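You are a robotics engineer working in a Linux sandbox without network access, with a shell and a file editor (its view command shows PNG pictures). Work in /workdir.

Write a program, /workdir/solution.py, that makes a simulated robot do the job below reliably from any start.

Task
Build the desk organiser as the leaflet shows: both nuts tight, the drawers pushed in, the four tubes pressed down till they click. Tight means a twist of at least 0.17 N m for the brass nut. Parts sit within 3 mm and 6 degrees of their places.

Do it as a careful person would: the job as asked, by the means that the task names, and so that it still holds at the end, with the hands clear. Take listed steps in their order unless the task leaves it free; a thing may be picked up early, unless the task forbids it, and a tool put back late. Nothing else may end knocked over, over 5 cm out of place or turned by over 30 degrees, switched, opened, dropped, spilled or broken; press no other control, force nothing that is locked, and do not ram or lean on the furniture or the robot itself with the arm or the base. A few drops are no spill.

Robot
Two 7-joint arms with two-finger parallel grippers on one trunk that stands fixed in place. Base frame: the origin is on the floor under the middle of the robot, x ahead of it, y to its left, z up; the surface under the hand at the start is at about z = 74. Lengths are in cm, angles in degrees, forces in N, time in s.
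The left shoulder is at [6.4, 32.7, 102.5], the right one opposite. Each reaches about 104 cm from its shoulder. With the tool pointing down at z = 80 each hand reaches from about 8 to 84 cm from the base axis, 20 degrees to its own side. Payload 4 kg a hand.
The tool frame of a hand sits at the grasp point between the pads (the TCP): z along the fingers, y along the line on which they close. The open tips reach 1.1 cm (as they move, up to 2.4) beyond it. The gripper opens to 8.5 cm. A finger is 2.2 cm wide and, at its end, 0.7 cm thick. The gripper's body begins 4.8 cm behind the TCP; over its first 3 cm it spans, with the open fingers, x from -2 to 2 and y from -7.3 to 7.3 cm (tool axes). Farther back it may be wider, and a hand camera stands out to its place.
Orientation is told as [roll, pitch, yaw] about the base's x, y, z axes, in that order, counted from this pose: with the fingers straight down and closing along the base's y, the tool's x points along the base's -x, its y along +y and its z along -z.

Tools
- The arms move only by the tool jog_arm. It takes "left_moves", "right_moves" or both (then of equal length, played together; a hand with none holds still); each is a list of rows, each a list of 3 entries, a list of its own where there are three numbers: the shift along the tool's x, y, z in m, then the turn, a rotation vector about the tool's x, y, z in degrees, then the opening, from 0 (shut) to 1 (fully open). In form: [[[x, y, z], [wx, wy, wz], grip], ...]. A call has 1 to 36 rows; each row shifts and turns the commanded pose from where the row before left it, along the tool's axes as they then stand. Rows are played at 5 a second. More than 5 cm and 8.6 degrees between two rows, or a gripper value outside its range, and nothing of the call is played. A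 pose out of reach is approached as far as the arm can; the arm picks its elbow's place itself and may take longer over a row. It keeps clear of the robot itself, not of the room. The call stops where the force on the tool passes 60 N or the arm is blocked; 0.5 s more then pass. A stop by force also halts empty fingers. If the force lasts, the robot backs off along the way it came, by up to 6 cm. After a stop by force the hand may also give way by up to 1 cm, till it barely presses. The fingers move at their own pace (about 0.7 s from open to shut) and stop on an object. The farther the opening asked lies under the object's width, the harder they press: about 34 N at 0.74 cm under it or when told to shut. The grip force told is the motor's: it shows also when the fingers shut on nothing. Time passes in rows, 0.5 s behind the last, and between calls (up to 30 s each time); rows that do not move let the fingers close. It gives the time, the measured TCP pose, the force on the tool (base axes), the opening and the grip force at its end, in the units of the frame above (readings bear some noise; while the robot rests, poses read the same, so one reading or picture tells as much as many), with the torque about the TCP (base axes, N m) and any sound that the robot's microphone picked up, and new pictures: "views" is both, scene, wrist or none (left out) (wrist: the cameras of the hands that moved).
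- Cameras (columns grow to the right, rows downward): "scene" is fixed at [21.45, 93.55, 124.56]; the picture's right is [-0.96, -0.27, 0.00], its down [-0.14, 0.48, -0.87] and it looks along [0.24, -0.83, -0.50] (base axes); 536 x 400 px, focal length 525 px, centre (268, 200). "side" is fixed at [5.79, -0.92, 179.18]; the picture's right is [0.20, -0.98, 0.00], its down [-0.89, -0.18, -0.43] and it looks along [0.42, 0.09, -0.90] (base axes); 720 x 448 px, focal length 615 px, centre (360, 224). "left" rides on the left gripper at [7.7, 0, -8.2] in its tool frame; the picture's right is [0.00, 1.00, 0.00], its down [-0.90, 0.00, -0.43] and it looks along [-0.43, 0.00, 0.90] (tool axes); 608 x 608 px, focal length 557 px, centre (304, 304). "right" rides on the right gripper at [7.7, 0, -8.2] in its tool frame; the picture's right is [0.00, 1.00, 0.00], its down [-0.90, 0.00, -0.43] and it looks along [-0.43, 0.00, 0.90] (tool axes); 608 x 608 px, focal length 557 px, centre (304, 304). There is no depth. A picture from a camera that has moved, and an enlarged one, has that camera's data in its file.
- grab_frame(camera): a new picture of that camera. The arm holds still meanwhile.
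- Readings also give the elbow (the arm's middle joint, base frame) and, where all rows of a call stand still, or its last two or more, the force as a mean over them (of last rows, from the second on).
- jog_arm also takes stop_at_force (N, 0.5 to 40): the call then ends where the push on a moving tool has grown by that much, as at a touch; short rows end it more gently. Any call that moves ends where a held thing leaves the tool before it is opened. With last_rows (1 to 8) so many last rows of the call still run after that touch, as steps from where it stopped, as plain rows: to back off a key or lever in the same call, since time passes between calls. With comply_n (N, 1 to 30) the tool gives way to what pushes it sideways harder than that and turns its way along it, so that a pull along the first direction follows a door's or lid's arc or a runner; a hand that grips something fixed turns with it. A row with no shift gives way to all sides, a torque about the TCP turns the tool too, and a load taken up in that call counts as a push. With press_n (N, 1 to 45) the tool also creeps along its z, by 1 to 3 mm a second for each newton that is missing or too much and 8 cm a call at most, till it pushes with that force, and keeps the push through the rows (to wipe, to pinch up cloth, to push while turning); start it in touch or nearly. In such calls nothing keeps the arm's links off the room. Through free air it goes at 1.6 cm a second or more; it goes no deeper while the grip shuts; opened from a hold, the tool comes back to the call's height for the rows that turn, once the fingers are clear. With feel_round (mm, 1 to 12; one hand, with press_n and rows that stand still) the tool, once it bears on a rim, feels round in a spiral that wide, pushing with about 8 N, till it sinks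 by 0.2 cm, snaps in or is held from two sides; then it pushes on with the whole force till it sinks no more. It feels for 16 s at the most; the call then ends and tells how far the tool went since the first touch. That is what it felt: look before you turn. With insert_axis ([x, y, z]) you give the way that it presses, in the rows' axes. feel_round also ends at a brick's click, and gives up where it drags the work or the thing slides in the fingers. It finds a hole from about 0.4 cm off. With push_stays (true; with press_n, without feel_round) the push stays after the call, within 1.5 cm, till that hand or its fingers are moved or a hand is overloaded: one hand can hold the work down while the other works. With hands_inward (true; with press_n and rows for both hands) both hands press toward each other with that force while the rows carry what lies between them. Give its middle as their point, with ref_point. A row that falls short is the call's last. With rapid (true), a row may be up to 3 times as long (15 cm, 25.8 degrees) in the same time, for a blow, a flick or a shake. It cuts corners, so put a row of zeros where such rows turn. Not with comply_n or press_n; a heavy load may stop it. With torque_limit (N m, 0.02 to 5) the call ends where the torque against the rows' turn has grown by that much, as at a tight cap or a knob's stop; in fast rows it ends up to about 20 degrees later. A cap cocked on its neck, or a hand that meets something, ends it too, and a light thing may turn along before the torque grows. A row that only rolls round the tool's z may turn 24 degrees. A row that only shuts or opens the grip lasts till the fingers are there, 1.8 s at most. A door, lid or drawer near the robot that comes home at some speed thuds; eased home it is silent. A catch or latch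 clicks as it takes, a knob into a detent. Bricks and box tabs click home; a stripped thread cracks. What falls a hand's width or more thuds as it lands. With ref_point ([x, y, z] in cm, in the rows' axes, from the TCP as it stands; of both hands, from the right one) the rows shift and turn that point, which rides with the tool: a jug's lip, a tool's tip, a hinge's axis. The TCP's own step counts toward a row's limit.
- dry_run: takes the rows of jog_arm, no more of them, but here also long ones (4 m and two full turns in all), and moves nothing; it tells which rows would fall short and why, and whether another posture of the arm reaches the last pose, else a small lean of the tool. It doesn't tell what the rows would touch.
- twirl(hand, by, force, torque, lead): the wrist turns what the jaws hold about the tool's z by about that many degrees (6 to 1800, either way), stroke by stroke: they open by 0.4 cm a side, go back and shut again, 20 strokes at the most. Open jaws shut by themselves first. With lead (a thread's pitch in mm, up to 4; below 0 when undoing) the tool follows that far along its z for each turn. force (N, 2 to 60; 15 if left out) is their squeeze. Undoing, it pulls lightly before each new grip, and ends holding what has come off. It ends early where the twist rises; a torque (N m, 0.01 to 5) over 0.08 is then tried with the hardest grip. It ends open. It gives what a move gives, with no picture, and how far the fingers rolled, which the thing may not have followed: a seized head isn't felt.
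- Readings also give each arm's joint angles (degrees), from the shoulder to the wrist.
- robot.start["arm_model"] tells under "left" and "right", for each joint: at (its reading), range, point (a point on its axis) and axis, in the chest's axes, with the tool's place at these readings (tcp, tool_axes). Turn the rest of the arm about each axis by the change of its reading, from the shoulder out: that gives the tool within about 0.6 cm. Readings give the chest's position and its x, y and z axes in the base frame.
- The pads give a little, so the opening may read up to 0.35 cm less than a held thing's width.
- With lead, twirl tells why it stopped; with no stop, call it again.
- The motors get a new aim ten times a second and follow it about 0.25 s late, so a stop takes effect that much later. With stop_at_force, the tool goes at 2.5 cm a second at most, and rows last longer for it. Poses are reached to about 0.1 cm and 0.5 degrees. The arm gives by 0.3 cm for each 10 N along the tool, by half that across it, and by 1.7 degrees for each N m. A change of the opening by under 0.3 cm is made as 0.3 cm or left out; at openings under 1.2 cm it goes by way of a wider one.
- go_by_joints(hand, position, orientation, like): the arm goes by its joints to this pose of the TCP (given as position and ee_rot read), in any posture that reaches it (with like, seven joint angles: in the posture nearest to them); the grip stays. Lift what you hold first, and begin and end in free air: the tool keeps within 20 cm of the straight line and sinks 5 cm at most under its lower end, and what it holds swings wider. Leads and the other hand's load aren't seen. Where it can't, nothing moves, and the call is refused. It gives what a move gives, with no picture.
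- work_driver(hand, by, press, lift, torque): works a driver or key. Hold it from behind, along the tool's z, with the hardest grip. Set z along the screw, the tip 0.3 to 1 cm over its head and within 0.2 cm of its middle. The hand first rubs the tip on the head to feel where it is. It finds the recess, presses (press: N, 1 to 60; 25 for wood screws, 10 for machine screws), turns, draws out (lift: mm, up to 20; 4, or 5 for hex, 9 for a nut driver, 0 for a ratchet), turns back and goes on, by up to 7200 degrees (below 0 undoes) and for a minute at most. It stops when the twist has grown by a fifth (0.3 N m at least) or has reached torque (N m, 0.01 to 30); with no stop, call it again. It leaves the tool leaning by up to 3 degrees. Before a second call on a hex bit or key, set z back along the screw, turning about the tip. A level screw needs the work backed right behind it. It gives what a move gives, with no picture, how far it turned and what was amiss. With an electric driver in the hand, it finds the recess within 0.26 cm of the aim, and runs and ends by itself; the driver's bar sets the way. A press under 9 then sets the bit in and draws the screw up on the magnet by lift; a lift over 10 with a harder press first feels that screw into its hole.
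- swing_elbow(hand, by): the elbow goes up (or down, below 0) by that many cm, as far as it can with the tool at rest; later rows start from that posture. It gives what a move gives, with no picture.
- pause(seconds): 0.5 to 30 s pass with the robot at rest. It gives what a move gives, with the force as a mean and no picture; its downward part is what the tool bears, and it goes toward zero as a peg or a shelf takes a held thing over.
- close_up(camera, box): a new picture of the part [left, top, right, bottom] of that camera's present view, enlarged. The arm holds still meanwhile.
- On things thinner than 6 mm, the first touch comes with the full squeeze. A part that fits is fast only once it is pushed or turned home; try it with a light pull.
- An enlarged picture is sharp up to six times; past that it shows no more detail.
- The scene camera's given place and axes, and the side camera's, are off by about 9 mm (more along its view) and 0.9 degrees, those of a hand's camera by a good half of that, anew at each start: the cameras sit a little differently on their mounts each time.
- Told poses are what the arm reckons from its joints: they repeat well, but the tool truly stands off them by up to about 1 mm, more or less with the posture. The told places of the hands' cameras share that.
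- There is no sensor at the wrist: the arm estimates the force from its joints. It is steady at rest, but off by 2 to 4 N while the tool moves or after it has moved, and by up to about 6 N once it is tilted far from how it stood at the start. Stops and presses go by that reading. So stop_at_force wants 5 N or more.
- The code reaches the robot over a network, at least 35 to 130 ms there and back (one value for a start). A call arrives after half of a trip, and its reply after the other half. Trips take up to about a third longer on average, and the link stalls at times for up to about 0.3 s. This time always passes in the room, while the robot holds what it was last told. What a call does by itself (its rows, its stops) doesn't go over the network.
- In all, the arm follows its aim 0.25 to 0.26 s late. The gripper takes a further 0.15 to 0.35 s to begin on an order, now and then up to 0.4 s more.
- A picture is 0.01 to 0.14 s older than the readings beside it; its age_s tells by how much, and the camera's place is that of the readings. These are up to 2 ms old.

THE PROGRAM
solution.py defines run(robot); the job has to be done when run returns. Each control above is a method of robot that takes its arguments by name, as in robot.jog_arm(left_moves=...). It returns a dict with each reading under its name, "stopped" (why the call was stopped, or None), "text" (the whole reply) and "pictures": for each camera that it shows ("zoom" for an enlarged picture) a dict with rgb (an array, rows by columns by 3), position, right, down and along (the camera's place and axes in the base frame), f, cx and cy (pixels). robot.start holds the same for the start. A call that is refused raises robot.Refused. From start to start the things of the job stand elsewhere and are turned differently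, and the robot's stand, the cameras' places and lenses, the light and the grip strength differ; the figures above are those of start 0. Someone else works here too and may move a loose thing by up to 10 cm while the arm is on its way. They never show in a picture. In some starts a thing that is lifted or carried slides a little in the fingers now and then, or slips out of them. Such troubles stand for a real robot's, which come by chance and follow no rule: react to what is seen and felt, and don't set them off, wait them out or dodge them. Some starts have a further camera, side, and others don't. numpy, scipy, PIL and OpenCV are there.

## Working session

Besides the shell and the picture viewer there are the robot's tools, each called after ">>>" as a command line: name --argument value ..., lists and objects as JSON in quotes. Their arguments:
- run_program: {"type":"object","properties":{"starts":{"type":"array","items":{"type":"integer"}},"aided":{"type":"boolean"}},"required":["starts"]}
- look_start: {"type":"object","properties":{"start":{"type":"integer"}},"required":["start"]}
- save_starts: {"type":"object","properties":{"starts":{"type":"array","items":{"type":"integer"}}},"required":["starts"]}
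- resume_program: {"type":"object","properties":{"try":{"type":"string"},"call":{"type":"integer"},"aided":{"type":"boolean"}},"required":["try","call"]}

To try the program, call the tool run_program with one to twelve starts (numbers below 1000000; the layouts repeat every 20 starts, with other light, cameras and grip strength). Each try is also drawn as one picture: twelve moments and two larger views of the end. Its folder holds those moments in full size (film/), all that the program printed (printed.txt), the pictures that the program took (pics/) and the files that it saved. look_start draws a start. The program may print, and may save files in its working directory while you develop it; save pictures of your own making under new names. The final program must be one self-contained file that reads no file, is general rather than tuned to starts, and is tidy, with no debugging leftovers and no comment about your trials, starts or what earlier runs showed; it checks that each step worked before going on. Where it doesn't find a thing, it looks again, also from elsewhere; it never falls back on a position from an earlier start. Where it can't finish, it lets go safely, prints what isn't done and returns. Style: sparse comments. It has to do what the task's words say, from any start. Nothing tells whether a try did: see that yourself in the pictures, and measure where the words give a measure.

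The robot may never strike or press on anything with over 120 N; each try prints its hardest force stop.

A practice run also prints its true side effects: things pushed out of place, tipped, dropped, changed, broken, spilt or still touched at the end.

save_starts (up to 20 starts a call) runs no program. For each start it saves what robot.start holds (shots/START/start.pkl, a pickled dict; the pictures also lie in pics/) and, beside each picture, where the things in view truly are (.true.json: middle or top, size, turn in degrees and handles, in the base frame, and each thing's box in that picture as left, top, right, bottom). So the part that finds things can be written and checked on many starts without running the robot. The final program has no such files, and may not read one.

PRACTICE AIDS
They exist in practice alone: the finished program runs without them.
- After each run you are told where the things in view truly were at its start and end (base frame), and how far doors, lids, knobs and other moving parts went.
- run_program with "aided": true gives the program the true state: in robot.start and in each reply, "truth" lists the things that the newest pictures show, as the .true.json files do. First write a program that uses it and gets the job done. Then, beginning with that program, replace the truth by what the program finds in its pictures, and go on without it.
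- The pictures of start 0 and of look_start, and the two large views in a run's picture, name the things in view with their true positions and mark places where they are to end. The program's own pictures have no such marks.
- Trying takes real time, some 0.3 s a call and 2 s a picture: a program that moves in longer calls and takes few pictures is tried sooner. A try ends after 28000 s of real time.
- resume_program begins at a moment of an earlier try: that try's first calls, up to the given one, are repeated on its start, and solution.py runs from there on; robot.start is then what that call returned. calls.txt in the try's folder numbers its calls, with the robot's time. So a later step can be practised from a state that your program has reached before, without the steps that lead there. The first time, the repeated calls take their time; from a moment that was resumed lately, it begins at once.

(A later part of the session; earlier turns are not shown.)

```bash
cd /workdir && cat src/h_eyes.py src/f_world.py
```

```text
KIT = {"divider": 1, "reel": 1, "drawer": 2, "wall": 3, "cheek": 2, "blue": 1, "pink": 1, "green": 1, "yellow": 1, "nut": 2}
# Views of the table: the spot from the floor's middle, the distance, the yaw and the pitch.
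LOOKS = [[(-8, 28, 44, 0, 10), (-5, 31, 34, -50, 5), (-7, -31, 44, 0, 10), (4, -33, 44, 45, 5)],
         [(-14, 29, 34, 40, 10), (-12, -34, 38, -30, 10), (8, -32, 38, 0, 15)]]


class Eyes:
    """Moving about over the table, and keeping the world up to date."""

    def __init__(self, robot):
        self.robot, self.world = robot, World()
        self.hands = self.left, self.right = Hand(robot, "left"), Hand(robot, "right")
        self.floor = self.deck = self.spare = None

    def other(self, hand):
        return self.right if hand is self.left else self.left

    def headroom(self, hand, start, goal):
        """The TCP's height at which the hand and its load pass over what stands between the two poses."""
        points = gripper(hand.width).corners
        if hand.load:
            points = np.vstack([points, hand.held @ hand.load.shape.corners])
        path = [start] + between(start, goal, step=3)
        points = np.vstack([points @ p.R.T for p in path])
        points = points[np.argsort(-np.hypot(*points[:, :2].T))]
        reach, low = np.hypot(*points[:, :2].T) + (3 if hand.load else 10), np.minimum.accumulate(points[:, 2])
        need = self.world.table - low[-1]
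        for thing in self.world.things:
            hull = thing.pose @ thing.shape.hull
            gaps = np.min([np.hypot(*(hull - p.p)[:, :2].T) for p in path], axis=0)
            over = np.searchsorted(-reach, -gaps)
            if thing.kind != "leaflet":
                need = (hull[:, 2] - low[over - 1])[over > 0].max(initial=need)
        return need + 2.0

    def go(self, hand, goal, then=(), alone=True):
        if alone:
            self.park(self.other(hand))
        hand.go(goal, then, self.headroom(hand, hand.aim, goal))

    def park(self, hand):
        spot = vec(26, 56 * hand.sign, 106)
        if norm(hand.aim.p - spot) > 3:
            upright = aligning(hand.aim.R[:, 2], -Z) @ hand.aim.R
            level = tool_pose(spot, heading(-upright[:, 0]))
            try:
                self.go(hand, level, alone=False)
            except Trouble:
                self.go(hand, tool_pose(spot), alone=False)

    def look_at(self, hand, target, distance, yaw=0.0, pitch=0.0):
        self.go(hand, hand.eased(view_pose(target, distance, yaw, pitch), target, 69))
        return hand.look()

    def looker(self, spot):
        """The free hand that is nearer to the spot, with its fingers out of the way."""
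        hand = min(self.hands, key=lambda h: norm(h.arm.shoulder - spot) + 1000 * bool(h.load))
        hand.set_opening(FULL_OPENING)
        return hand

    def watch(self, busy, target, bearing):
        """Brings the free hand's camera to look at the busy hand's work, from about that bearing on its own side."""
        hand, options = self.other(busy), []
        for yaw, pitch, distance in itertools.product(range(20, 111, 15), (-30, -20, -10, 0), (31, 35, 39, 44)):
            pose = view_pose(target, distance, self.floor.pose.yaw - hand.sign * yaw, pitch)
            options.append((hand.strain(pose) + ((pitch + 28) / 14) ** 2 + ((yaw - bearing) / 25) ** 2 + distance / 6, pose))
        for cost, pose in sorted(options, key=lambda o: o[0]):
            if (cost < np.inf and room_between(gripper(FULL_OPENING), pose, gripper(busy.width), busy.pose, 7) > 6
                    and self.world.room(gripper(FULL_OPENING), pose) > 1.4 and hand.can_go(pose, [], 92)):
                hand.set_opening(FULL_OPENING)
                self.go(hand, pose, alone=False)
                return hand
        raise Trouble(f"the {hand.side} camera cannot look at the work")

    def in_the_way(self, loads=True):
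        """The grippers and what they hold, as blockers."""
        return ([(gripper(h.width), h.pose, 0.15) for h in self.hands]
                + [(h.load.shape, h.pose @ h.held, 0.12) for h in self.hands if h.load and loads])

    def survey(self):
        world = self.world
        world.things.clear()
        for hand in self.hands:
            hand.set_opening(FULL_OPENING)
            hand.move(hand.aim.at_height(max(hand.aim.p[2], 104)))
        self.find_floor_and_deck()
        flats, heights = [self.floor, self.deck], []
        for hand in self.hands:
            middle = (self.floor.middle + self.deck.middle) / 2 + vec(0, 3 * hand.sign, -3.5)
            mine = []
            for yaw, pitch in ((0, -8), (-65, 0), (-20, 25), (55, 0), (25, -15), (-40, 10), (80, 10)):
                mine.append(self.look_at(hand, middle, 36, yaw * hand.sign, pitch))
                if len(mine) >= 4:
                    hand.mount, poses, agreed = calibrate(hand.mount, mine, flats)
                    if agreed >= 4:
                        break
            else:
                raise Trouble(f"the {hand.side} camera's pictures do not agree")
            hand.white = white_of([v.rgb for v in mine])
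            for thing, pose in zip(flats, poses):
                thing.pose = pose
            heights.append(poses[0].p[2])
            world.table = np.mean(heights)
        self.spare, self.floor.seat = self.deck.pose.p, Pose()
        world.add("leaflet", flat(*(self.floor.pose.p + 11 * X)))
        self.take_stock()

    def find_floor_and_deck(self):
        for hand, target in ((self.left, (50, 2)), (self.right, (48, -14)), (self.left, (48, 20)), (self.right, (62, 0))):
            view = self.look_at(hand, vec(*target, self.world.table), 52, 0, 5)
            for kind in ("deck", "floor"):
                if not self.world.all(kind):
                    fits = self.world.find(kind, [view], (20, -45), (85, 45), yaws=(-45, 45), loose=True)
                    if fits and fits[0].quality > 0.62 and fits[0].count > 250:
                        self.world.add(kind, flat(*fits[0].pose.p[:2], self.world.table, fits[0].pose.yaw))
            if self.world.all("floor") and self.world.all("deck"):
                self.floor, self.deck = self.world.all("floor") + self.world.all("deck")
                return
        raise Trouble("the floor and the deck were not found")

    def take_stock(self):
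        """Looks over both sides of the table, and from further places while something is missing."""
        base, views = vec(*self.floor.pose.p[:2], self.world.table + 2), []
        for looks in LOOKS:
            for hand in self.hands:
                hand.set_opening(FULL_OPENING)
                views += [self.look_at(hand, base + vec(x, y, 0), *rest) for x, y, *rest in looks if y * hand.sign > 0]
            if self.stock(views):
                break

    def stock(self, views):
        """Enters the boards and the loose parts that the pictures show; tells whether all are there."""
        world, middle, worst = self.world, self.floor.pose.p[:2], 1.0
        world.things = [t for t in world.things if t.seat or t.kind in ("deck", "leaflet")]
        for low, high in (((-32, 10), (22, 52)), ((-32, -52), (22, -10))):
            pose = world.find_board(views, middle + low, middle + high)
            if pose:
                world.add("board", pose)
        for kind, count in KIT.items():
            for loose in (False, True):
                missing = count - len(world.all(kind))
                for fit in world.find(kind, views, middle - (30, 52), middle + (26, 48), count=missing, loose=loose) if missing else ():
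                    world.add(kind, fit.pose)
                    worst = min(worst, fit.quality)
        return worst > 0.55 and all(len(world.all(kind)) == count for kind, count in {**KIT, "board": 2}.items())

    def seek(self, kind, near=None):
        """Looks for a loose part: round where it was last, then over the whole table."""
        base = self.floor.pose.p
        spots = ([] if near is None else [(near, 30)]) + [(base + vec(x, y, 0), 42) for x, y in
                                                          ((-8, 0), (-7, 29), (-8, -30), (8, -36), (8, 10), (-12, -44))]
        for spot, distance in spots:
            spot = vec(*spot[:2], self.world.table + 1)
            hand = self.looker(spot)
            views = [self.look_at(hand, spot, distance, yaw * hand.sign, 15) for yaw in (10, -50)]
            for fit in self.world.find(kind, views, spot[:2] - distance / 2, spot[:2] + distance / 2, loose=True):
                return self.world.add(kind, fit.pose)
        raise Trouble(f"no loose {kind} is to be seen")

    def fix_base(self, view):
        """Finds the organiser again in a picture."""
        world, extra = self.world, self.in_the_way()
        fit = world.fit_organiser(self.floor.pose, [view], extra)
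        if fit.support < 0.8:
            fits = [world.fit_organiser(pose, [view], extra, 0.25) for pose in shoves(view, fit.shape, self.floor.pose, fit.blockers)]
            best = max(fits + [world.fit_organiser(fit.pose, [view], extra, slack=4)], key=lambda f: f.support)
            fit = best if best.support > fit.support + 0.05 else fit
        if fit.support < 0.62 or fit.count < 20:
            raise Lost("the organiser is not where it was")
        self.move_base(fit.pose)

    def find_base(self):
        """Looks for the organiser round where it was last."""
        last, top = self.floor.pose, next((t for t in self.world.all("deck") if t.seat), self.floor)
        spots = lifted(grid(last.p[:2] - 13, last.p[:2] + 13, 1.0), last.p[2])
        hand = self.looker(last.p)
        for yaw, pitch in ((0, 5), (45, 10), (-45, 10)):
            view = self.look_at(hand, last.p + 3 * Z, 44, yaw, pitch)
            found = search(view, top.shape, top.seat, last.yaw + np.arange(-35, 36, 3.5), spots, 1.0)
            fits = [self.world.fit_organiser(pose @ top.seat.inv, [view], reach=0.8) for _, pose in found[:4]]
            fit = max(fits, key=lambda f: f.support, default=None)
            if fit and fit.support > 0.72:
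                return self.move_base(self.world.fit_organiser(fit.pose, [view]).pose)
        raise Trouble("the organiser is not to be seen")

    def move_base(self, pose):
        self.floor.pose = pose
        for thing in self.world.things:
            if thing.seat:
                thing.pose = pose @ thing.seat


def resting(kind, axis=X, degrees=0.0):
    R = turn(axis, degrees)
    return Pose((0, 0, -(SHAPES[kind].corners @ R[2]).min()), R)


# How things may rest: the pose on their support, the period of the yaw, the search step, and whether in a slot.
RESTS = {
    "floor": [(Pose(), 360, 1.0, False)],
    "deck": [(Pose(), 360, 1.0, False)],
    "reel": [(Pose(1.6 * Z), 180, 0.45, True), (resting("reel"), 180, 0.45, False),
             (resting("reel", X, 63.5), 360, 0.45, False), (resting("reel", X, 90), 0, 0.45, False)],
    "nut": [(Pose(), 0, 0.3, False), (resting("nut", X, 180), 0, 0.3, False), (resting("nut", Y, 90), 360, 0.3, False)],
    "drawer": [(Pose(), 360, 0.7, False)] + [(resting("drawer", *r), 360, 0.7, False)
                                             for r in ((X, 90), (X, -90), (Y, 90), (X, 180))],
    **{kind: [(Pose(), 180, 0.35, True), (resting(kind, X, 90), period, 0.5, False)]
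       for kind, period in (("wall", 180), ("cheek", 360), ("divider", 360))},
    **{kind: [(Pose(), 0, 0.45, True), (resting(kind, Y, 90), 360, 0.5, False), (resting(kind, X, 180), 0, 0.45, False)]
       for kind in TUBE_LENGTHS},
}
PLATFORMS = {"board": BOARD_TOP, "floor": FLOOR_TOP, "deck": DECK_THICKNESS}
ROUND = {"nut": Z, "reel": Y, **{kind: Z for kind in TUBE_LENGTHS}}
SEEN, CERTAIN = 0.5, 0.78
PAD_LINES = [((-1.07, 0.01, -0.6), (-1.07, 0.01, -2.2)), ((-0.5, 0, -0.04), (0.55, 0, -0.04)), ((1.02, 0.2, -0.24), (1.02, 0.55, -0.24))]


def lookalikes(kind):
    """The turns that leave most of a part's outline as it is."""
    height = {"nut": 1.8, "drawer": 3.93, "divider": 7.5, "cheek": 4.4, **TUBE_LENGTHS}.get(kind)
    spins = [Pose(R=turn(Z, a)) for a in {"drawer": (90, 180, 270), "deck": (180,)}.get(kind, ())]
    return spins + [Pose(height * Z, turn(Y, 180)) @ s for s in [Pose(), *spins] if height]


class Thing:
    def __init__(self, kind, pose):
        self.kind, self.shape, self.pose = kind, SHAPES[kind], pose
        self.seat = None

    @property
    def middle(self):
        return self.pose @ self.shape.middle


def grid(low, high, step):
    return np.stack(np.meshgrid(*(np.arange(a, b + 1e-6, step) for a, b in zip(low, high))), -1).reshape(-1, 2)


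def overlap(a, pose_a, b, pose_b):
    if norm(pose_a @ a.middle - pose_b @ b.middle) > a.radius + b.radius:
        return False
    inner = (pose_b.inv @ pose_a) @ (a.skin[:, :3] - 0.15 * a.skin[:, 3:])
    return (clearance(b.prisms, inner) < 0.1).mean() > 0.3


class World:
    """What is known of the things on the table; a thing in a hand is not among them."""

    def __init__(self):
        self.table, self.things = 74.0, []

    def all(self, kind):
        return [t for t in self.things if t.kind == kind]

    def add(self, kind, pose):
        self.things.append(Thing(kind, pose))
        return self.things[-1]

    def blockers(self, skip=()):
        return [(t.shape, t.pose, -0.03 if t.kind in PLATFORMS else 0.05)
                for t in self.things if t not in skip and t.kind != "leaflet"]

    def level(self, spots, skip=()):
        """The height of what a thing would rest on at these spots."""
        z = np.full(len(spots), self.table)
        for t in self.things:
            if t.kind in PLATFORMS and t not in skip:
                local = (t.pose.inv @ lifted(spots, t.pose.p[2]))[:, :2]
                on = ((local > t.shape.low[:2]) & (local < t.shape.high[:2])).all(1)
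                z[on] = np.maximum(z[on], t.pose.p[2] + PLATFORMS[t.kind])
        return z

    def room(self, shape, pose, skip=()):
        """The least gap to the other things; flat supports count as a little farther, as their height is well known."""
        gaps = [(pose @ shape.corners)[:, 2].min() - self.table + 0.08]
        gaps += [room_between(shape, pose, t.shape, t.pose) + 0.08 * (t.kind in PLATFORMS) for t in self.things if t not in skip]
        return min(gaps)

    def taken(self, kind, pose, skip):
        """Whether a known thing already fills this place."""
        return any(overlap(SHAPES[kind], pose, t.shape, t.pose)
                   for t in self.things if t not in skip and t.kind not in PLATFORMS and t.kind != "leaflet")

    def fit(self, kind, pose, views, skip=(), extra=(), reach=0.4, slack=1.0):
        spin = 0.3 if kind in ROUND and pose.tilt < 10 else 4
        prior = spread((0.6, 0.6, 0.15 * slack), (slack, slack, spin), pose.R.T)
        if kind in ROUND:
            prior[3:, 3:] += 10 * np.outer(ROUND[kind], ROUND[kind])
        return Fit(SHAPES[kind], pose, views, prior, self.blockers(skip) + list(extra), reach)

    def settled(self, kind, pose, skip=()):
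        """The nearest pose in which the thing rests squarely on what is under it."""
        shape = SHAPES[kind]
        if kind in ROUND:
            axis = pose.R @ ROUND[kind]
            up = np.sign(axis[2]) * axis if abs(axis[2]) > 0.7 else unit(Z - axis[2] * axis)
        else:
            up = max(np.vstack([pose.R.T, -pose.R.T]), key=lambda a: a[2])
        R = aligning(up, Z) @ pose.R
        p = pose @ shape.middle - R @ shape.middle
        heights = [-(shape.corners @ R[2]).min()] + [r.p[2] for r, *_, slotted in RESTS[kind] if slotted]
        level = self.level((pose @ shape.middle)[None, :2], skip)[0]
        return Pose((*p[:2], min(level + np.array(heights), key=lambda z: abs(z - p[2]))), R)

    def refit(self, kind, pose, views, skip=(), extra=()):
        """Fits a loose thing anew; it counts as resting squarely unless the pictures tell against that."""
        free = self.fit(kind, pose, views, skip, extra, slack=3)
        square = self.fit(kind, self.settled(kind, free.pose, skip), views, skip, extra, 0.25, 0.15)
        return square if square.support > free.support - 0.08 else free

    def right_way_round(self, kind, fit, skip):
        """The fit itself, or that of a lookalike pose if it matches clearly better."""
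        def merit(f):
            # An upturned drawer shows no edge that an upright one lacks.
            return f.quality + 0.15 * f.marks + 0.03 * (f is fit) - 0.13 * (kind == "drawer" and f.pose.tilt > 150)

        return max([fit] + [self.fit(kind, fit.pose @ twin, fit.views, skip, reach=0.25) for twin in lookalikes(kind)], key=merit)

    def organiser(self):
        """The floor with what is built in, and the other things as blockers."""
        built = [t for t in self.things if t.seat]
        plates = [t for t in built if t.kind in ("floor", "wall", "deck", "cheek", "divider")]
        shape = Assembly([(t.shape, t.seat) for t in plates], [(t.shape, t.seat) for t in built if t not in plates])
        return shape, self.blockers(built)

    def fit_organiser(self, pose, views, extra=(), reach=0.4, slack=1.0):
        shape, blockers = self.organiser()
        prior = spread((0.6, 0.6, 0.06 * slack), (0.15 * slack, 0.15 * slack, 2), pose.R.T)
        return Fit(shape, pose, views, prior, blockers + list(extra), reach, flat(*pose.p[:2], self.table, pose.yaw))

    def find(self, kind, views, low, high, skip=(), yaws=None, count=1, loose=False):
        """Up to count fits of a kind of thing whose middle lies between low and high, best first."""
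        shape, fits = SHAPES[kind], []
        for rest, period, step, slotted in RESTS[kind]:
            spots = grid(low, high, step)
            spots = lifted(spots, self.table if kind in PLATFORMS else self.level(spots, skip))
            for t in self.things:
                if t not in skip and t.kind not in PLATFORMS and t.kind != "leaflet":
                    spots = spots[clearance(t.shape.prisms, t.pose.inv @ (spots + 0.3 * Z)) > 0.1]
            pitch = np.degrees(1.2 * step / shape.radius)
            turns = np.arange(0, period or 1, pitch)
            if slotted:
                spots = spots[spots[:, 2] > self.table + 0.5]
                turns = [t.pose.yaw for t in self.things if t.kind in ("board", "floor")] if period else turns
            elif yaws is not None:
                turns = np.arange(yaws[0], yaws[1], pitch)
            poses = [f for view in views for f in search(view, shape, rest, turns, spots, step, count + 2, loose)]
            tried = []
            for _, pose in sorted(poses, key=lambda f: -f[0]):
                if len(tried) < 4 * count + 4 and not self.taken(kind, pose, skip) and not any(
                        norm(pose.p - p.p) < step and (not period or abs(wrap(pose.gap(p)[1], period)) < 12) for p in tried):
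                    tried.append(pose)
                    fits.append(self.fit(kind, pose, views, skip, reach=0.8 * step, slack=1 + 4 * loose))
            kept = []
            for fit in sorted(fits, key=lambda f: -f.quality):
                if len(kept) < count and fit.quality > SEEN and not any(
                        room_between(shape, fit.pose, shape, k.pose) < -0.15 or overlap(shape, fit.pose, shape, k.pose) for k in kept):
                    kept.append(fit)
            if len(kept) == count and kept[-1].quality > CERTAIN:
                break
        return [self.right_way_round(kind, fit, skip) for fit in kept]

    def find_board(self, views, low, high):
        """The tray that the parts come on, from the patch of its colour."""
        shape, step = SHAPES["board"], 0.25
        spots = lifted(grid(low, high, step), self.table + BOARD_TOP)
        patch = np.zeros(len(spots), bool)
        for view in views:
            pixels = view.project(spots)
            patch |= view.inside(pixels) & (view.paint("board")[view.cells(pixels)] > 0.7)
        patch = np.float32(patch).reshape(-1, int((spots[:, 1] == spots[0, 1]).sum()))
        window, best = lifted(grid((-20, -20), (20, 20), step), 0), []
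        for yaw in range(-30, 31, 2):
            inside = np.clip((shape.high - abs(window @ turn(Z, yaw)))[:, :2].min(1) + 0.5, 0, 1)
            cover = cv2.filter2D(patch, -1, np.float32(inside / inside.sum()).reshape(161, 161), borderType=cv2.BORDER_CONSTANT)
            best.append((cover.max(), flat(*spots[cover.argmax(), :2], self.table, yaw)))
        cover, pose = max(best, key=lambda b: b[0])
        if cover < 0.35:
            return None
        pose = Fit(shape, pose, views, spread((1, 1, 0.01), (0.01, 0.01, 2)), self.blockers(), 1.0).pose
        return flat(*pose.p[:2], self.table, pose.yaw)


def pad_outline(opening):
    """Edge rows along the silhouette of both fingertips, as the hand's camera sees them."""
    h, tip, rows = opening / 2, tip_reach(opening), []
    for side, (a, b) in itertools.product((1, -1), PAD_LINES):
        a, b = (vec(x, side * (h + y), tip + z) for x, y, z in (a, b))
        rows += [np.r_[a + t * (b - a), unit(b - a), X, Z, 0] for t in np.linspace(0, 1, 8)]
    return np.array(rows)


def calibrate(mount, views, things):
    """The camera's place on the hand, and the flat things' poses, from the fingertips and from views from several sides."""
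    poses, pads = [t.pose for t in things], pad_outline(FULL_OPENING)
    still, brightest = copy.copy(views[0]), np.max([v.smooth for v in views], axis=0)
    for reach in (0, 0, 30, 5, 3):
        sights, rough = [], not reach
        for view, (i, thing) in itertools.product(views, enumerate(things)):
            view.camera, pose = view.tool @ mount, poses[i]
            if rough:
                spots = lifted(grid((pose @ thing.shape.middle)[:2] - 2.5, (pose @ thing.shape.middle)[:2] + 2.5, 0.5), pose.p[2])
                pose = next((p for _, p in search(view, thing.shape, Pose(), pose.yaw + vec(-1.5, 0, 1.5), spots, 0.5, 1, True)), pose)
            fit = Fit(thing.shape, pose, [view], spread((1, 1, 1), (1, 1, 2)), reach=0.5 if rough else 0.25)
            if fit.quality > 0.7 and fit.count > 120:
                noise = np.linalg.inv(fit.information) + np.diag([0.05] * 3 + [0.1] * 3) ** 2
                sights.append((view.tool, view.camera.inv @ fit.pose, i, np.linalg.cholesky(np.linalg.inv(noise)).T))
        # The wide search must not see the edges within the dark fingers.
        still.camera, still.smooth = mount, np.maximum(brightest, np.float32(0.55 * still.white + 12) * (reach > 9))
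        targets, normals, weights = still.find_edges(pads, Pose(), reach or 1)

        def unpack(x):
            return CAMERA.nudged(x[:6]), [flat(a, b, x[6], yaw) for a, b, yaw in x[7:].reshape(-1, 3)]

        def misses(x):
            still.camera, at = unpack(x)
            return np.concatenate([x[:6] / np.repeat((0.9, 0.5), 3), (x[6:] - first[6:]) / 5,
                                   ((targets - still.project(pads[:, :3])) * normals).sum(1) * weights * bool(reach) / 2]
                                  + [w @ (tool @ still.camera @ seen).offset(at[i]) for tool, seen, i, w in sights])

        first = np.concatenate([CAMERA.offset(mount), poses[0].p[2:]] + [np.r_[p.p[:2], p.yaw] for p in poses])
        x = least_squares(misses, first, loss="soft_l1", f_scale=1.5).x
        mount, poses = unpack(x)
    for view in views:
        view.camera = view.tool @ mount
    fingers, others = np.split(abs(misses(x)[len(x):]), [len(pads)])
    good = (others.reshape(-1, 6).max(1) < 3) & (((fingers < 0.7) & (weights > 0.3)).mean() > 0.75)
    return mount, poses, len({id(s[0]) for s, ok in zip(sights, good) if ok})
```

```bash
cd /workdir && cat src/c_hand.py src/g_grasps.py
```

```text
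FULL_OPENING, REACH = 8.5, 72.6
CAMERA = Pose((7.7, 0, -8.2), turn(Y, -25.4) @ turn(Z, 90))


def view_pose(target, distance, yaw=0.0, pitch=0.0):
    """The tool pose from which the hand's camera looks at the target."""
    R = tool_pose((0, 0, 0), yaw, pitch).R
    return Pose(target - R @ (distance * CAMERA.R[:, 2] + CAMERA.p), R)


class Hand:
    """One arm with its gripper and camera; keeps the commanded pose, since the rows are steps from it."""

    def __init__(self, robot, side):
        self.robot, self.side = robot, side
        self.sign = 1 if side == "left" else -1
        start = robot.start
        self.arm = Arm(start["arm_model"][side], Pose(start["chest position"], np.array(start["chest axes"]).T))
        self.load, self.held, self.grasp = None, None, None
        self.mount, self.white, self.clicks, self.shunned = CAMERA, None, 0, []
        self.read(start)
        self.aim, self.readings, self.opening = self.pose, 1, self.width

    def read(self, reply):
        def get(key):
            return np.array(reply[f"{self.side}_{key}"], float)

        self.clicks += bool(re.search("heard:.*(snap|click)", reply.get("text", "")))
        self.pose = Pose(get("position"), Rotation.from_euler("xyz", get("ee_rot"), degrees=True).as_matrix() @ DOWN)
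        self.q, self.force = get("joint angles"), get("force")
        self.width, self.finger_force = float(get("width")), float(get("finger_force"))
        if self.load and self.width < min(self.grasp.width, 2.0) / 2:
            self.reckon(afresh=True)
            raise Dropped(f"the {self.load.kind} slipped out of the fingers")
        return reply

    def reckon(self, afresh=False):
        """The arm comes to rest a little off its commanded pose; the running mean of the readings tells that pose."""
        self.readings = 1 if afresh else min(self.readings + 1, 4)
        self.aim = self.aim.nudged(self.aim.offset(self.pose) / self.readings)

    def look(self):
        picture = self.robot.grab_frame(camera=self.side)["pictures"][self.side]
        return View(picture, self.pose.p, self.mount, self.width, self.white)

    def call(self, control, **arguments):
        """A control that moves the hand by itself."""
        reply = self.read(getattr(self.robot, control)(hand=self.side, **arguments))
        self.reckon(afresh=True)
        return reply

    def rows(self, poses):
        grip = float(np.clip(self.opening / FULL_OPENING, 0, 1))
        steps = [a.offset(b) for a, b in zip([self.aim] + poses, poses)]
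        return [[(d[:3] / 100).tolist(), d[3:].tolist(), grip] for d in steps]

    def play(self, poses, **options):
        """Plays the poses as rows; tells whether they ran without a stop."""
        for i in range(0, len(poses), 36):
            part = poses[i:i + 36]
            reply = self.read(self.robot.jog_arm(**{self.side + "_moves": self.rows(part)}, **options))
            if reply["stopped"] or (i + 36 < len(poses) and self.pose.gap(part[-1])[0] > 2.0):
                self.reckon(afresh=True)
                return False
            self.aim = part[-1]
        return True

    def travel(self, poses):
        """Plays poses through free air and makes sure of the last."""
        poses = [self.eased(p) for p in poses]
        for _ in range(2):
            ran = self.play(poses)
            shift, twist = self.pose.gap(poses[-1])
            self.reckon(afresh=not ran or shift > 0.3 or twist > 1.2)
            if not ran or (shift < 0.35 and twist < 1.5):
                break
            poses = between(self.aim, poses[-1], step=2) + poses[-1:]
        if not ran or shift > 1.0 or twist > 3.0:
            raise Trouble(f"the {self.side} hand was stopped on its way")

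    def move(self, *goals, step=3.0):
        self.travel(through([self.aim, *goals], step=step))

    def touch(self, goal, force, step=0.2):
        """Moves toward the goal till it meets that force, and lets up where it has not got there."""
        way = unit(goal.p - self.aim.p)
        ran = self.play(between(self.aim, goal, step=step), stop_at_force=force)
        got = goal.shifted(way * ((self.pose.p - goal.p) @ way))
        if not ran:
            self.aim = got
        elif norm(got.p - goal.p) > 0.4:
            self.play(between(goal, got))

    def wiggle(self, radius, depth):
        """Circles on the spot while it bears down, so that a chamfer finds its hole."""
        middle = self.aim.up(-depth)
        ring = [Pose(middle.p + radius * turn(Z, a) @ X, turn(Z, 3 * radius * np.sin(np.radians(1.5 * a))) @ middle.R)
                for a in range(0, 720, 30)]
        self.play([middle, *ring, middle])

    def settle(self, goal, points=(0, 0, 0), way=Z):
        """In free air: steps up to the goal again till these points of the tool are in line with their places."""
        for _ in range(8):
            self.play(between(self.aim, goal.up(0.4).nudged([0, 0, 0, 0, 0, 1.2])) + [goal, goal])
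            self.reckon()
            if abs(np.cross(self.pose @ points - goal @ points, way)).max() < 0.05:
                break

    def set_opening(self, opening):
        if abs(opening - self.opening) > 0.05:
            self.opening = opening
            self.play([self.aim])

    def strain(self, tool):
        """How awkward a tool pose is for this arm; infinite where it is out of reach."""
        stretch, tilt = norm(self.arm.stretch(tool)), angle(tool.R[:, 2], -Z)
        other_shoulder = norm((tool.along(-WRIST).p - self.arm.shoulder * (1, -1, 1))[:2])
        if not 27 < stretch < REACH + 0.05 or tilt > 63 or other_shoulder < 20:
            return np.inf
        return ((tilt / 30) ** 2 + 0.45 * (1 + tool.R[0, 0]) + (max(stretch - 67, 0) / 4) ** 2
                + (max(36 - stretch, 0) / 6) ** 2 + 0.01 * max(-self.sign * tool.p[1], 0)
                + sum(5 for p in self.shunned if norm(p.p - tool.p) < 9 and p.gap(tool)[1] < 10))

    def eased(self, tool, pivot=None, limit=REACH):
        """The pose, leaned about the pivot or the TCP till the arm reaches it."""
        pivot = tool.p if pivot is None else pivot
        for _ in range(12):
            stretch = self.arm.stretch(tool)
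            if norm(stretch) < limit + 0.04:
                break
            R = turn(unit(np.cross(stretch, Z)), min(1.9 * (norm(stretch) - limit), 4))
            tool = Pose(pivot + R @ (tool.p - pivot), R @ tool.R)
        return tool

    def room_along(self, q, poses):
        return self.arm.follow(q, map(self.eased, poses))

    def reaches(self, poses):
        few = [self.eased(p) for p in poses[::-1][::len(poses) // 34 + 1][::-1]]
        try:
            return "fall short" not in self.robot.dry_run(**{self.side + "_moves": self.rows(few)})["text"]
        except self.robot.Refused:
            return True

    @staticmethod
    def routes(start, goal, safe):
        lift, over = (p.at_height(max(p.p[2], safe)) for p in (start, goal))
        for laps in (0, 1, -1):
            across = between(lift, over, laps)
            if laps == 0 or len(across) <= 42:
                yield between(start, lift) + across + between(over, goal, step=2.5)

    def station(self, R):
        """A pose in free air on the arm's own side."""
        return Pose(vec(40, 26 * self.sign, 108) + 12 * R[:, 2] * (1, 1, 0), R)

    def postures_for(self, goal, then, safe):
        """Postures at the station from which the goal and the poses after it can be reached, best first."""
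        station = self.station(goal.R)
        path = through([station, goal.at_height(max(goal.p[2], safe)), goal, *then], step=7, degrees=12)
        outward = self.sign * unit(np.cross(Z, self.arm.stretch(station)))
        scored = []
        for q in self.arm.postures(station):
            swing = outward @ (self.arm.forward(q)[1][3] - self.arm.shoulder)
            room = min(self.room_along(q, path), self.arm.margin(q)) if swing > -5 else -1
            if room >= 0:
                scored.append((min(room, 30) - 0.4 * abs(swing - 12) - 0.02 * abs(q - self.q).max(), room, q))
        return [s[1:] for s in sorted(scored, key=lambda s: -s[0])]

    def can_go(self, goal, then, safe):
        later = through([goal, *then], step=7, degrees=12)
        return (any(self.room_along(self.q, route + later) >= 0 for route in self.routes(self.aim, goal, safe))
                or bool(self.postures_for(goal, then, safe)))

    def route(self, goal, then, safe):
        """A way to the goal, if need be after a change of posture, that leaves the poses after it in reach."""
        later = through([goal, *then], step=7, degrees=12)

        def direct(need):
            for route in self.routes(self.aim, goal, safe):
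                if self.room_along(self.q, route + later) >= need and self.reaches(route + later):
                    return route

        route, postures = direct(0 if self.load else 5), None
        for need in (5, 0):
            if not route and not need:
                route = direct(0)
            if not route and postures is None:
                postures = self.postures_for(goal, then, safe)
            for q in [q for room, q in postures if (room >= 5) == bool(need)][:3] if not route else ():
                if not route and self.change_posture(self.station(goal.R), q):
                    route = direct(0)
        return route

    def go(self, goal, then=(), safe=100.0):
        """Travels to the goal, no lower than safe on the way across."""
        route = self.route(goal, then, safe) or (len(then) > 2 and self.route(goal, then[:2], safe))
        if not route:
            self.shunned.append(goal)
            raise Trouble(f"the {self.side} hand does not reach {np.round(goal.p)}")
        self.travel(route + [goal])

    def change_posture(self, goal, q):
        lift = self.aim.at_height(max(self.aim.p[2], 100.0))
        if norm(self.aim.p - self.station(lift.R).p) > 1:
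            self.move(lift, self.station(lift.R))
        rpy = Rotation.from_matrix(goal.R @ DOWN).as_euler("xyz", degrees=True)
        try:
            self.call("go_by_joints", position=goal.p.tolist(), orientation=rpy.tolist(), like=q.tolist())
        except self.robot.Refused:
            return False
        return self.pose.gap(goal)[0] < 2


class Grasp:
    """A way to hold a part: the tips end depth beyond the point, and the pads' middle lies aside of it."""

    def __init__(self, point, closing, approach, depth, width, spare, cost=0.0, fine=True, aside=0.0):
        R = np.array([np.cross(closing, approach), closing, approach]).T
        self.point = np.array(point, float)
        self.tool = Pose(self.point + R @ vec(aside, 0, depth - tip_reach(width)), R)
        self.width, self.opening, self.cost, self.fine = width, min(width + spare, FULL_OPENING), cost, fine


def leaning(point, closing, approach, leans, depth, width, spare, cost=0.0, fine=True, aside=0.0):
    """Grasps that lean about the closing line, each with the camera on either side."""
    return [Grasp(point, way * closing, turn(closing, lean) @ approach, depth, width, spare, cost, fine, way * aside)
            for lean in leans for way in (1, -1)]


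def by_edges(point, closing, width, aside=0.0):
    return [g for face in (Y, -Y) for g in leaning(point, closing, face, (0, 20, -20), 0.24, width, 1.4, 1, False, aside)]


@functools.lru_cache(maxsize=None)
def grasps(kind):
    few, many = (0, 15, -15, 30, -30), (0, 15, -15, 30, -30, 42, -42)
    if kind == "wall":
        found = (leaning((0, 0, 2.4), Y, -Z, many, 0.8, 0.6, 1.8) + leaning((3.2, 0, 2.4), Y, -Z, (20, 35, 50), 0.6, 0.6, 1.8, 2)
                 + by_edges((0, 0, 2.1), Z, 4.2) + by_edges((-2.8, 0, 2.1), Z, 5.8))
    elif kind == "cheek":
        found = (leaning((0, 0, 2.2), Y, -Z, many, 0.7, 0.6, 1.0) + leaning((0, 0, 3.4), Y, -Z, few, 0.3, 0.6, 1.0, 3)
                 + leaning((1.0, 0, 3.0), Y, -Z, (20, 35, 50), 0.7, 0.6, 1.0, 1.5)
                 + leaning((1.3, 0, 3.6), Y, -Z, (8, 18, 30), 0.3, 0.6, 1.0, 6) + by_edges((0, 0, 1.3), X, 4.2))
    elif kind == "divider":
        found = (leaning((0, 0, 5.4), Y, -Z, many, 0.7, 0.6, 1.8) + leaning((2.8, 0, 5.4), Y, -Z, (20, 35, 50), 0.6, 0.6, 1.8, 2)
                 + by_edges((-3.2, 0, 3.75), Z, 7.5, 0.5))
    elif kind == "deck":
        found = leaning((0, 0, 5.6), Y, -Z, few, 0.7, 0.6, 2.4)
    elif kind == "drawer":
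        found = [g for lean in (-45, -90) for g in leaning(KNOB + 0.5 * X, Y, X, (lean,), 0.35, 1.38, 1.6, 2, False, -0.55)]
        for side in (1, -1):
            found += (leaning((-2.4, 4.33 * side, 2.5), Y, -Z, (0, -15), 0.7, 0.4, 1.6)
                      + leaning((-4.29, 2.3 * side, 2.5), X, -Z, (0,), 0.7, 0.44, 1.6, 0.5)
                      + leaning((4.28, 0.5 * side, 3.0), X, -Z, (-45 * side,), 0.5, 0.4, 1.6, 1, False)
                      + leaning((0, 4.33 * side, 3.0), Y, -Z, (-45,), 0.5, 0.4, 1.6, 1, False)
                      + leaning((0, 4.33 * side, 1.96), Z, -side * Y, (0,), 0.8, 3.87, 1.6, 2, False)
                      + leaning((-4.29, 2.6 * side, 1.96), Z, X, (0,), 0.8, 3.87, 1.6, 2, False))
    elif kind == "reel":
        found = (leaning((0, 0, 0), X, -Z, (0, 12, -12), 0.7, 4.8, 1.4) + leaning((0, 0, 1.6), Y, -Z, (0,), 0.25, 1.9, 1.2, 2)
                 + leaning((0, 0, 0), X, -Z, (30, 45, 60), 0.4, 4.8, 1.4, 1, False))
    elif kind == "nut":
        found = ([g for depth, cost in ((0.4, 3), (0.68, 0)) for lean in (0, 1.5, 3.5)
                  for g in leaning((0, 0, 0.9), Y, -Z, (lean,), depth, 2.45, 1.3, cost + 0.5 * lean)]
                 + leaning((0, 0, 0.9), Y, -Z, (15,), 0.3, 2.45, 1.3, 3, False)
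                 + leaning((0, 0, 0.9), Y, -Z, (42, 50), 0.2, 2.45, 1.3, 0, False, 0.25)
                 + leaning((0, 0, 0.9), Y, -Z, (120, 125), 0.15, 2.45, 1.3, 0, False, -0.76))
    else:
        length = TUBE_LENGTHS[kind]
        found = (leaning((0, 0, length - 1.8), Y, -Z, (0, 15, 28), 0.9, 2.95, 1.0)
                 + leaning((0, 0, 1.3), Y, -Z, (90, 105), 0.9, 2.95, 1.6, 0, False)
                 + leaning((0, 0, 1.3), Y, -Z, (90,), 0.35, 2.95, 0.8, 1, False)
                 + [g for z, cost in ((1.3, 1.5), (length / 2, 4), (length - 1.3, 4))
                    for g in leaning((0, 0, z), turn(Z, 7.5) @ Y, -Z, (90,), 0.28, 2.95, 0.7, cost, False)]
                 + leaning((0, 0, length / 2 - 0.4), Z, -X, (0,), 0.6, length + 0.8, 1.4, 4, False))
    return [g for g in found if room_between(gripper(g.opening), g.tool, SHAPES[kind], Pose()) > 0.1]


@functools.lru_cache(maxsize=None)
def likenesses(kind):
    """The turns that leave a part as it is."""
    half = Pose(R=turn(Z, 180))
    if kind in ROUND:
        spins = [Pose(R=turn(ROUND[kind], a)) for a in range(0, 360, 15)]
        return spins + [half @ s for s in spins] if kind == "reel" else spins
    if kind == "wall":
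        over = Pose(WALL_HEIGHT * Z, turn(Y, 180))
        return [Pose(), half, over, half @ over]
    return [Pose(), half] if kind in ("cheek", "divider") else [Pose()]


def nearest_likeness(kind, pose, near):
    return min((pose @ like for like in likenesses(kind)), key=lambda p: p.gap(near)[1])


def squared_up(kind, pose):
    """The same pose of a round part, spun so that a level grasp is among its likenesses."""
    if kind not in ROUND:
        return pose
    axis, level = pose.R @ ROUND[kind], np.cross(Z, pose.R @ ROUND[kind])
    if norm(level) < 0.15:
        return pose
    mine = pose.R @ (X if kind == "reel" else Y)
    return Pose(pose.p, turn(axis, np.degrees(np.arctan2(np.cross(mine, level) @ axis, mine @ level))) @ pose.R)


class Stance:
    """A hand at a part that lies, or is to lie, at a pose."""

    def __init__(self, hand, grasp, pose, cost):
        self.hand, self.grasp, self.pose, self.cost = hand, grasp, pose, cost
        self.tool = pose @ grasp.tool
        self.hover = hand.eased(self.tool.along(-HOVER))


HOVER = 6.5


class Planner:
    """Finds stances that the arms reach and that keep the grippers off everything else."""

    def __init__(self, world, hands):
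        self.world, self.hands = world, hands

    def stances(self, kind, poses, hand, grasp, skip, most=1):
        options = [p @ like for p in poses for like in likenesses(kind)]
        options = sorted(((hand.strain(p @ grasp.tool), i) for i, p in enumerate(options)), key=lambda o: o[0]), options
        found = []
        for strain, i in options[0]:
            if strain == np.inf or (len(found) >= most and strain + grasp.cost > found[most - 1].cost):
                break
            stance = Stance(hand, grasp, options[1][i], strain + grasp.cost)
            if hand.strain(stance.hover) == np.inf:
                continue
            room = self.room(stance, skip)
            if room > 0.1:
                stance.cost += 3 * max(0.55 - room, 0) / 0.45
                found = sorted(found + [stance], key=lambda s: s.cost)
        return found[:most]

    def room(self, stance, skip):
        grasp, tool = stance.grasp, stance.tool
        room = self.world.room(gripper(grasp.opening), tool, skip)
        for shape, pose in ((gripper(grasp.width), tool), (gripper(grasp.opening), tool.along(-2)),
                            (gripper(grasp.opening), stance.hover), (gripper(grasp.opening), stance.hover.up(4))):
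            if room > 0.1:
                room = min(room, self.world.room(shape, pose, skip))
        return room

    def picks(self, thing, pose=None):
        pose = squared_up(thing.kind, pose or thing.pose)
        return [s for hand in self.hands for grasp in grasps(thing.kind)
                for s in self.stances(thing.kind, [pose], hand, grasp, [thing], 3)]

    def direct(self, thing, picks, goals, fine=True):
        """Pairs of stances in which one hand takes the thing to one of the goals, best first."""
        pairs, places = [], {}
        for pick in sorted(picks, key=lambda s: s.cost):
            key = pick.hand, pick.grasp
            if (pick.grasp.fine or not fine) and not (len(pairs) > 5 and pick.cost > pairs[5][0]):
                if key not in places:
                    places[key] = self.stances(thing.kind, goals, *key, [thing], 3)
                pairs += [(pick.cost + place.cost + pick.tool.gap(place.tool)[1] / 150, pick, place) for place in places[key]]
                pairs.sort(key=lambda p: p[0])
        return [p[1:] for p in pairs]

    def meetings(self, kind, pick, places, spot):
        """Stances of both hands in which the other hand takes the part over for one of the places, best first."""
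        giver, a, found = pick.hand, pick.grasp.tool, []
        for place, like in itertools.product([p for p in places if p.hand is not giver], likenesses(kind)):
            taker, grasp, b = place.hand, place.grasp, like @ place.grasp.tool
            down, across = unit(a.R[:, 2] + b.R[:, 2]), unit(a.R[:, 2] - b.R[:, 2])
            if not 50 < angle(a.R[:, 2], b.R[:, 2]) < 125:
                continue
            for yaw, lean in itertools.product((0, 25, -25), (0, -20)):
                R = (turn(Z, yaw) @ turn(Y, lean) @ np.array([-Z, -giver.sign * Y, -giver.sign * X]).T
                     @ np.array([down, across, np.cross(down, across)]))
                pose = Pose(spot - R @ SHAPES[kind].middle, R)
                cost = giver.strain(pose @ a) + taker.strain(pose @ b) + place.cost + abs(yaw) / 100
                if cost < np.inf:
                    found.append((cost, Stance(giver, pick.grasp, pose, 0), Stance(taker, grasp, pose @ like, 0), place))
        for _, give, take, place in sorted(found, key=lambda f: f[0]):
            if all(room_between(gripper(p), give.tool.along(-i), gripper(q), take.tool.along(-j)) > 0.35
                   for p, i, q, j in ((give.grasp.width, 0, take.grasp.opening, 0), (give.grasp.opening, 0, take.grasp.width, 0),
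                                      (give.grasp.width, 0, take.grasp.opening, 3), (give.grasp.opening, 3, take.grasp.width, 0))):
                yield give, take, place
```

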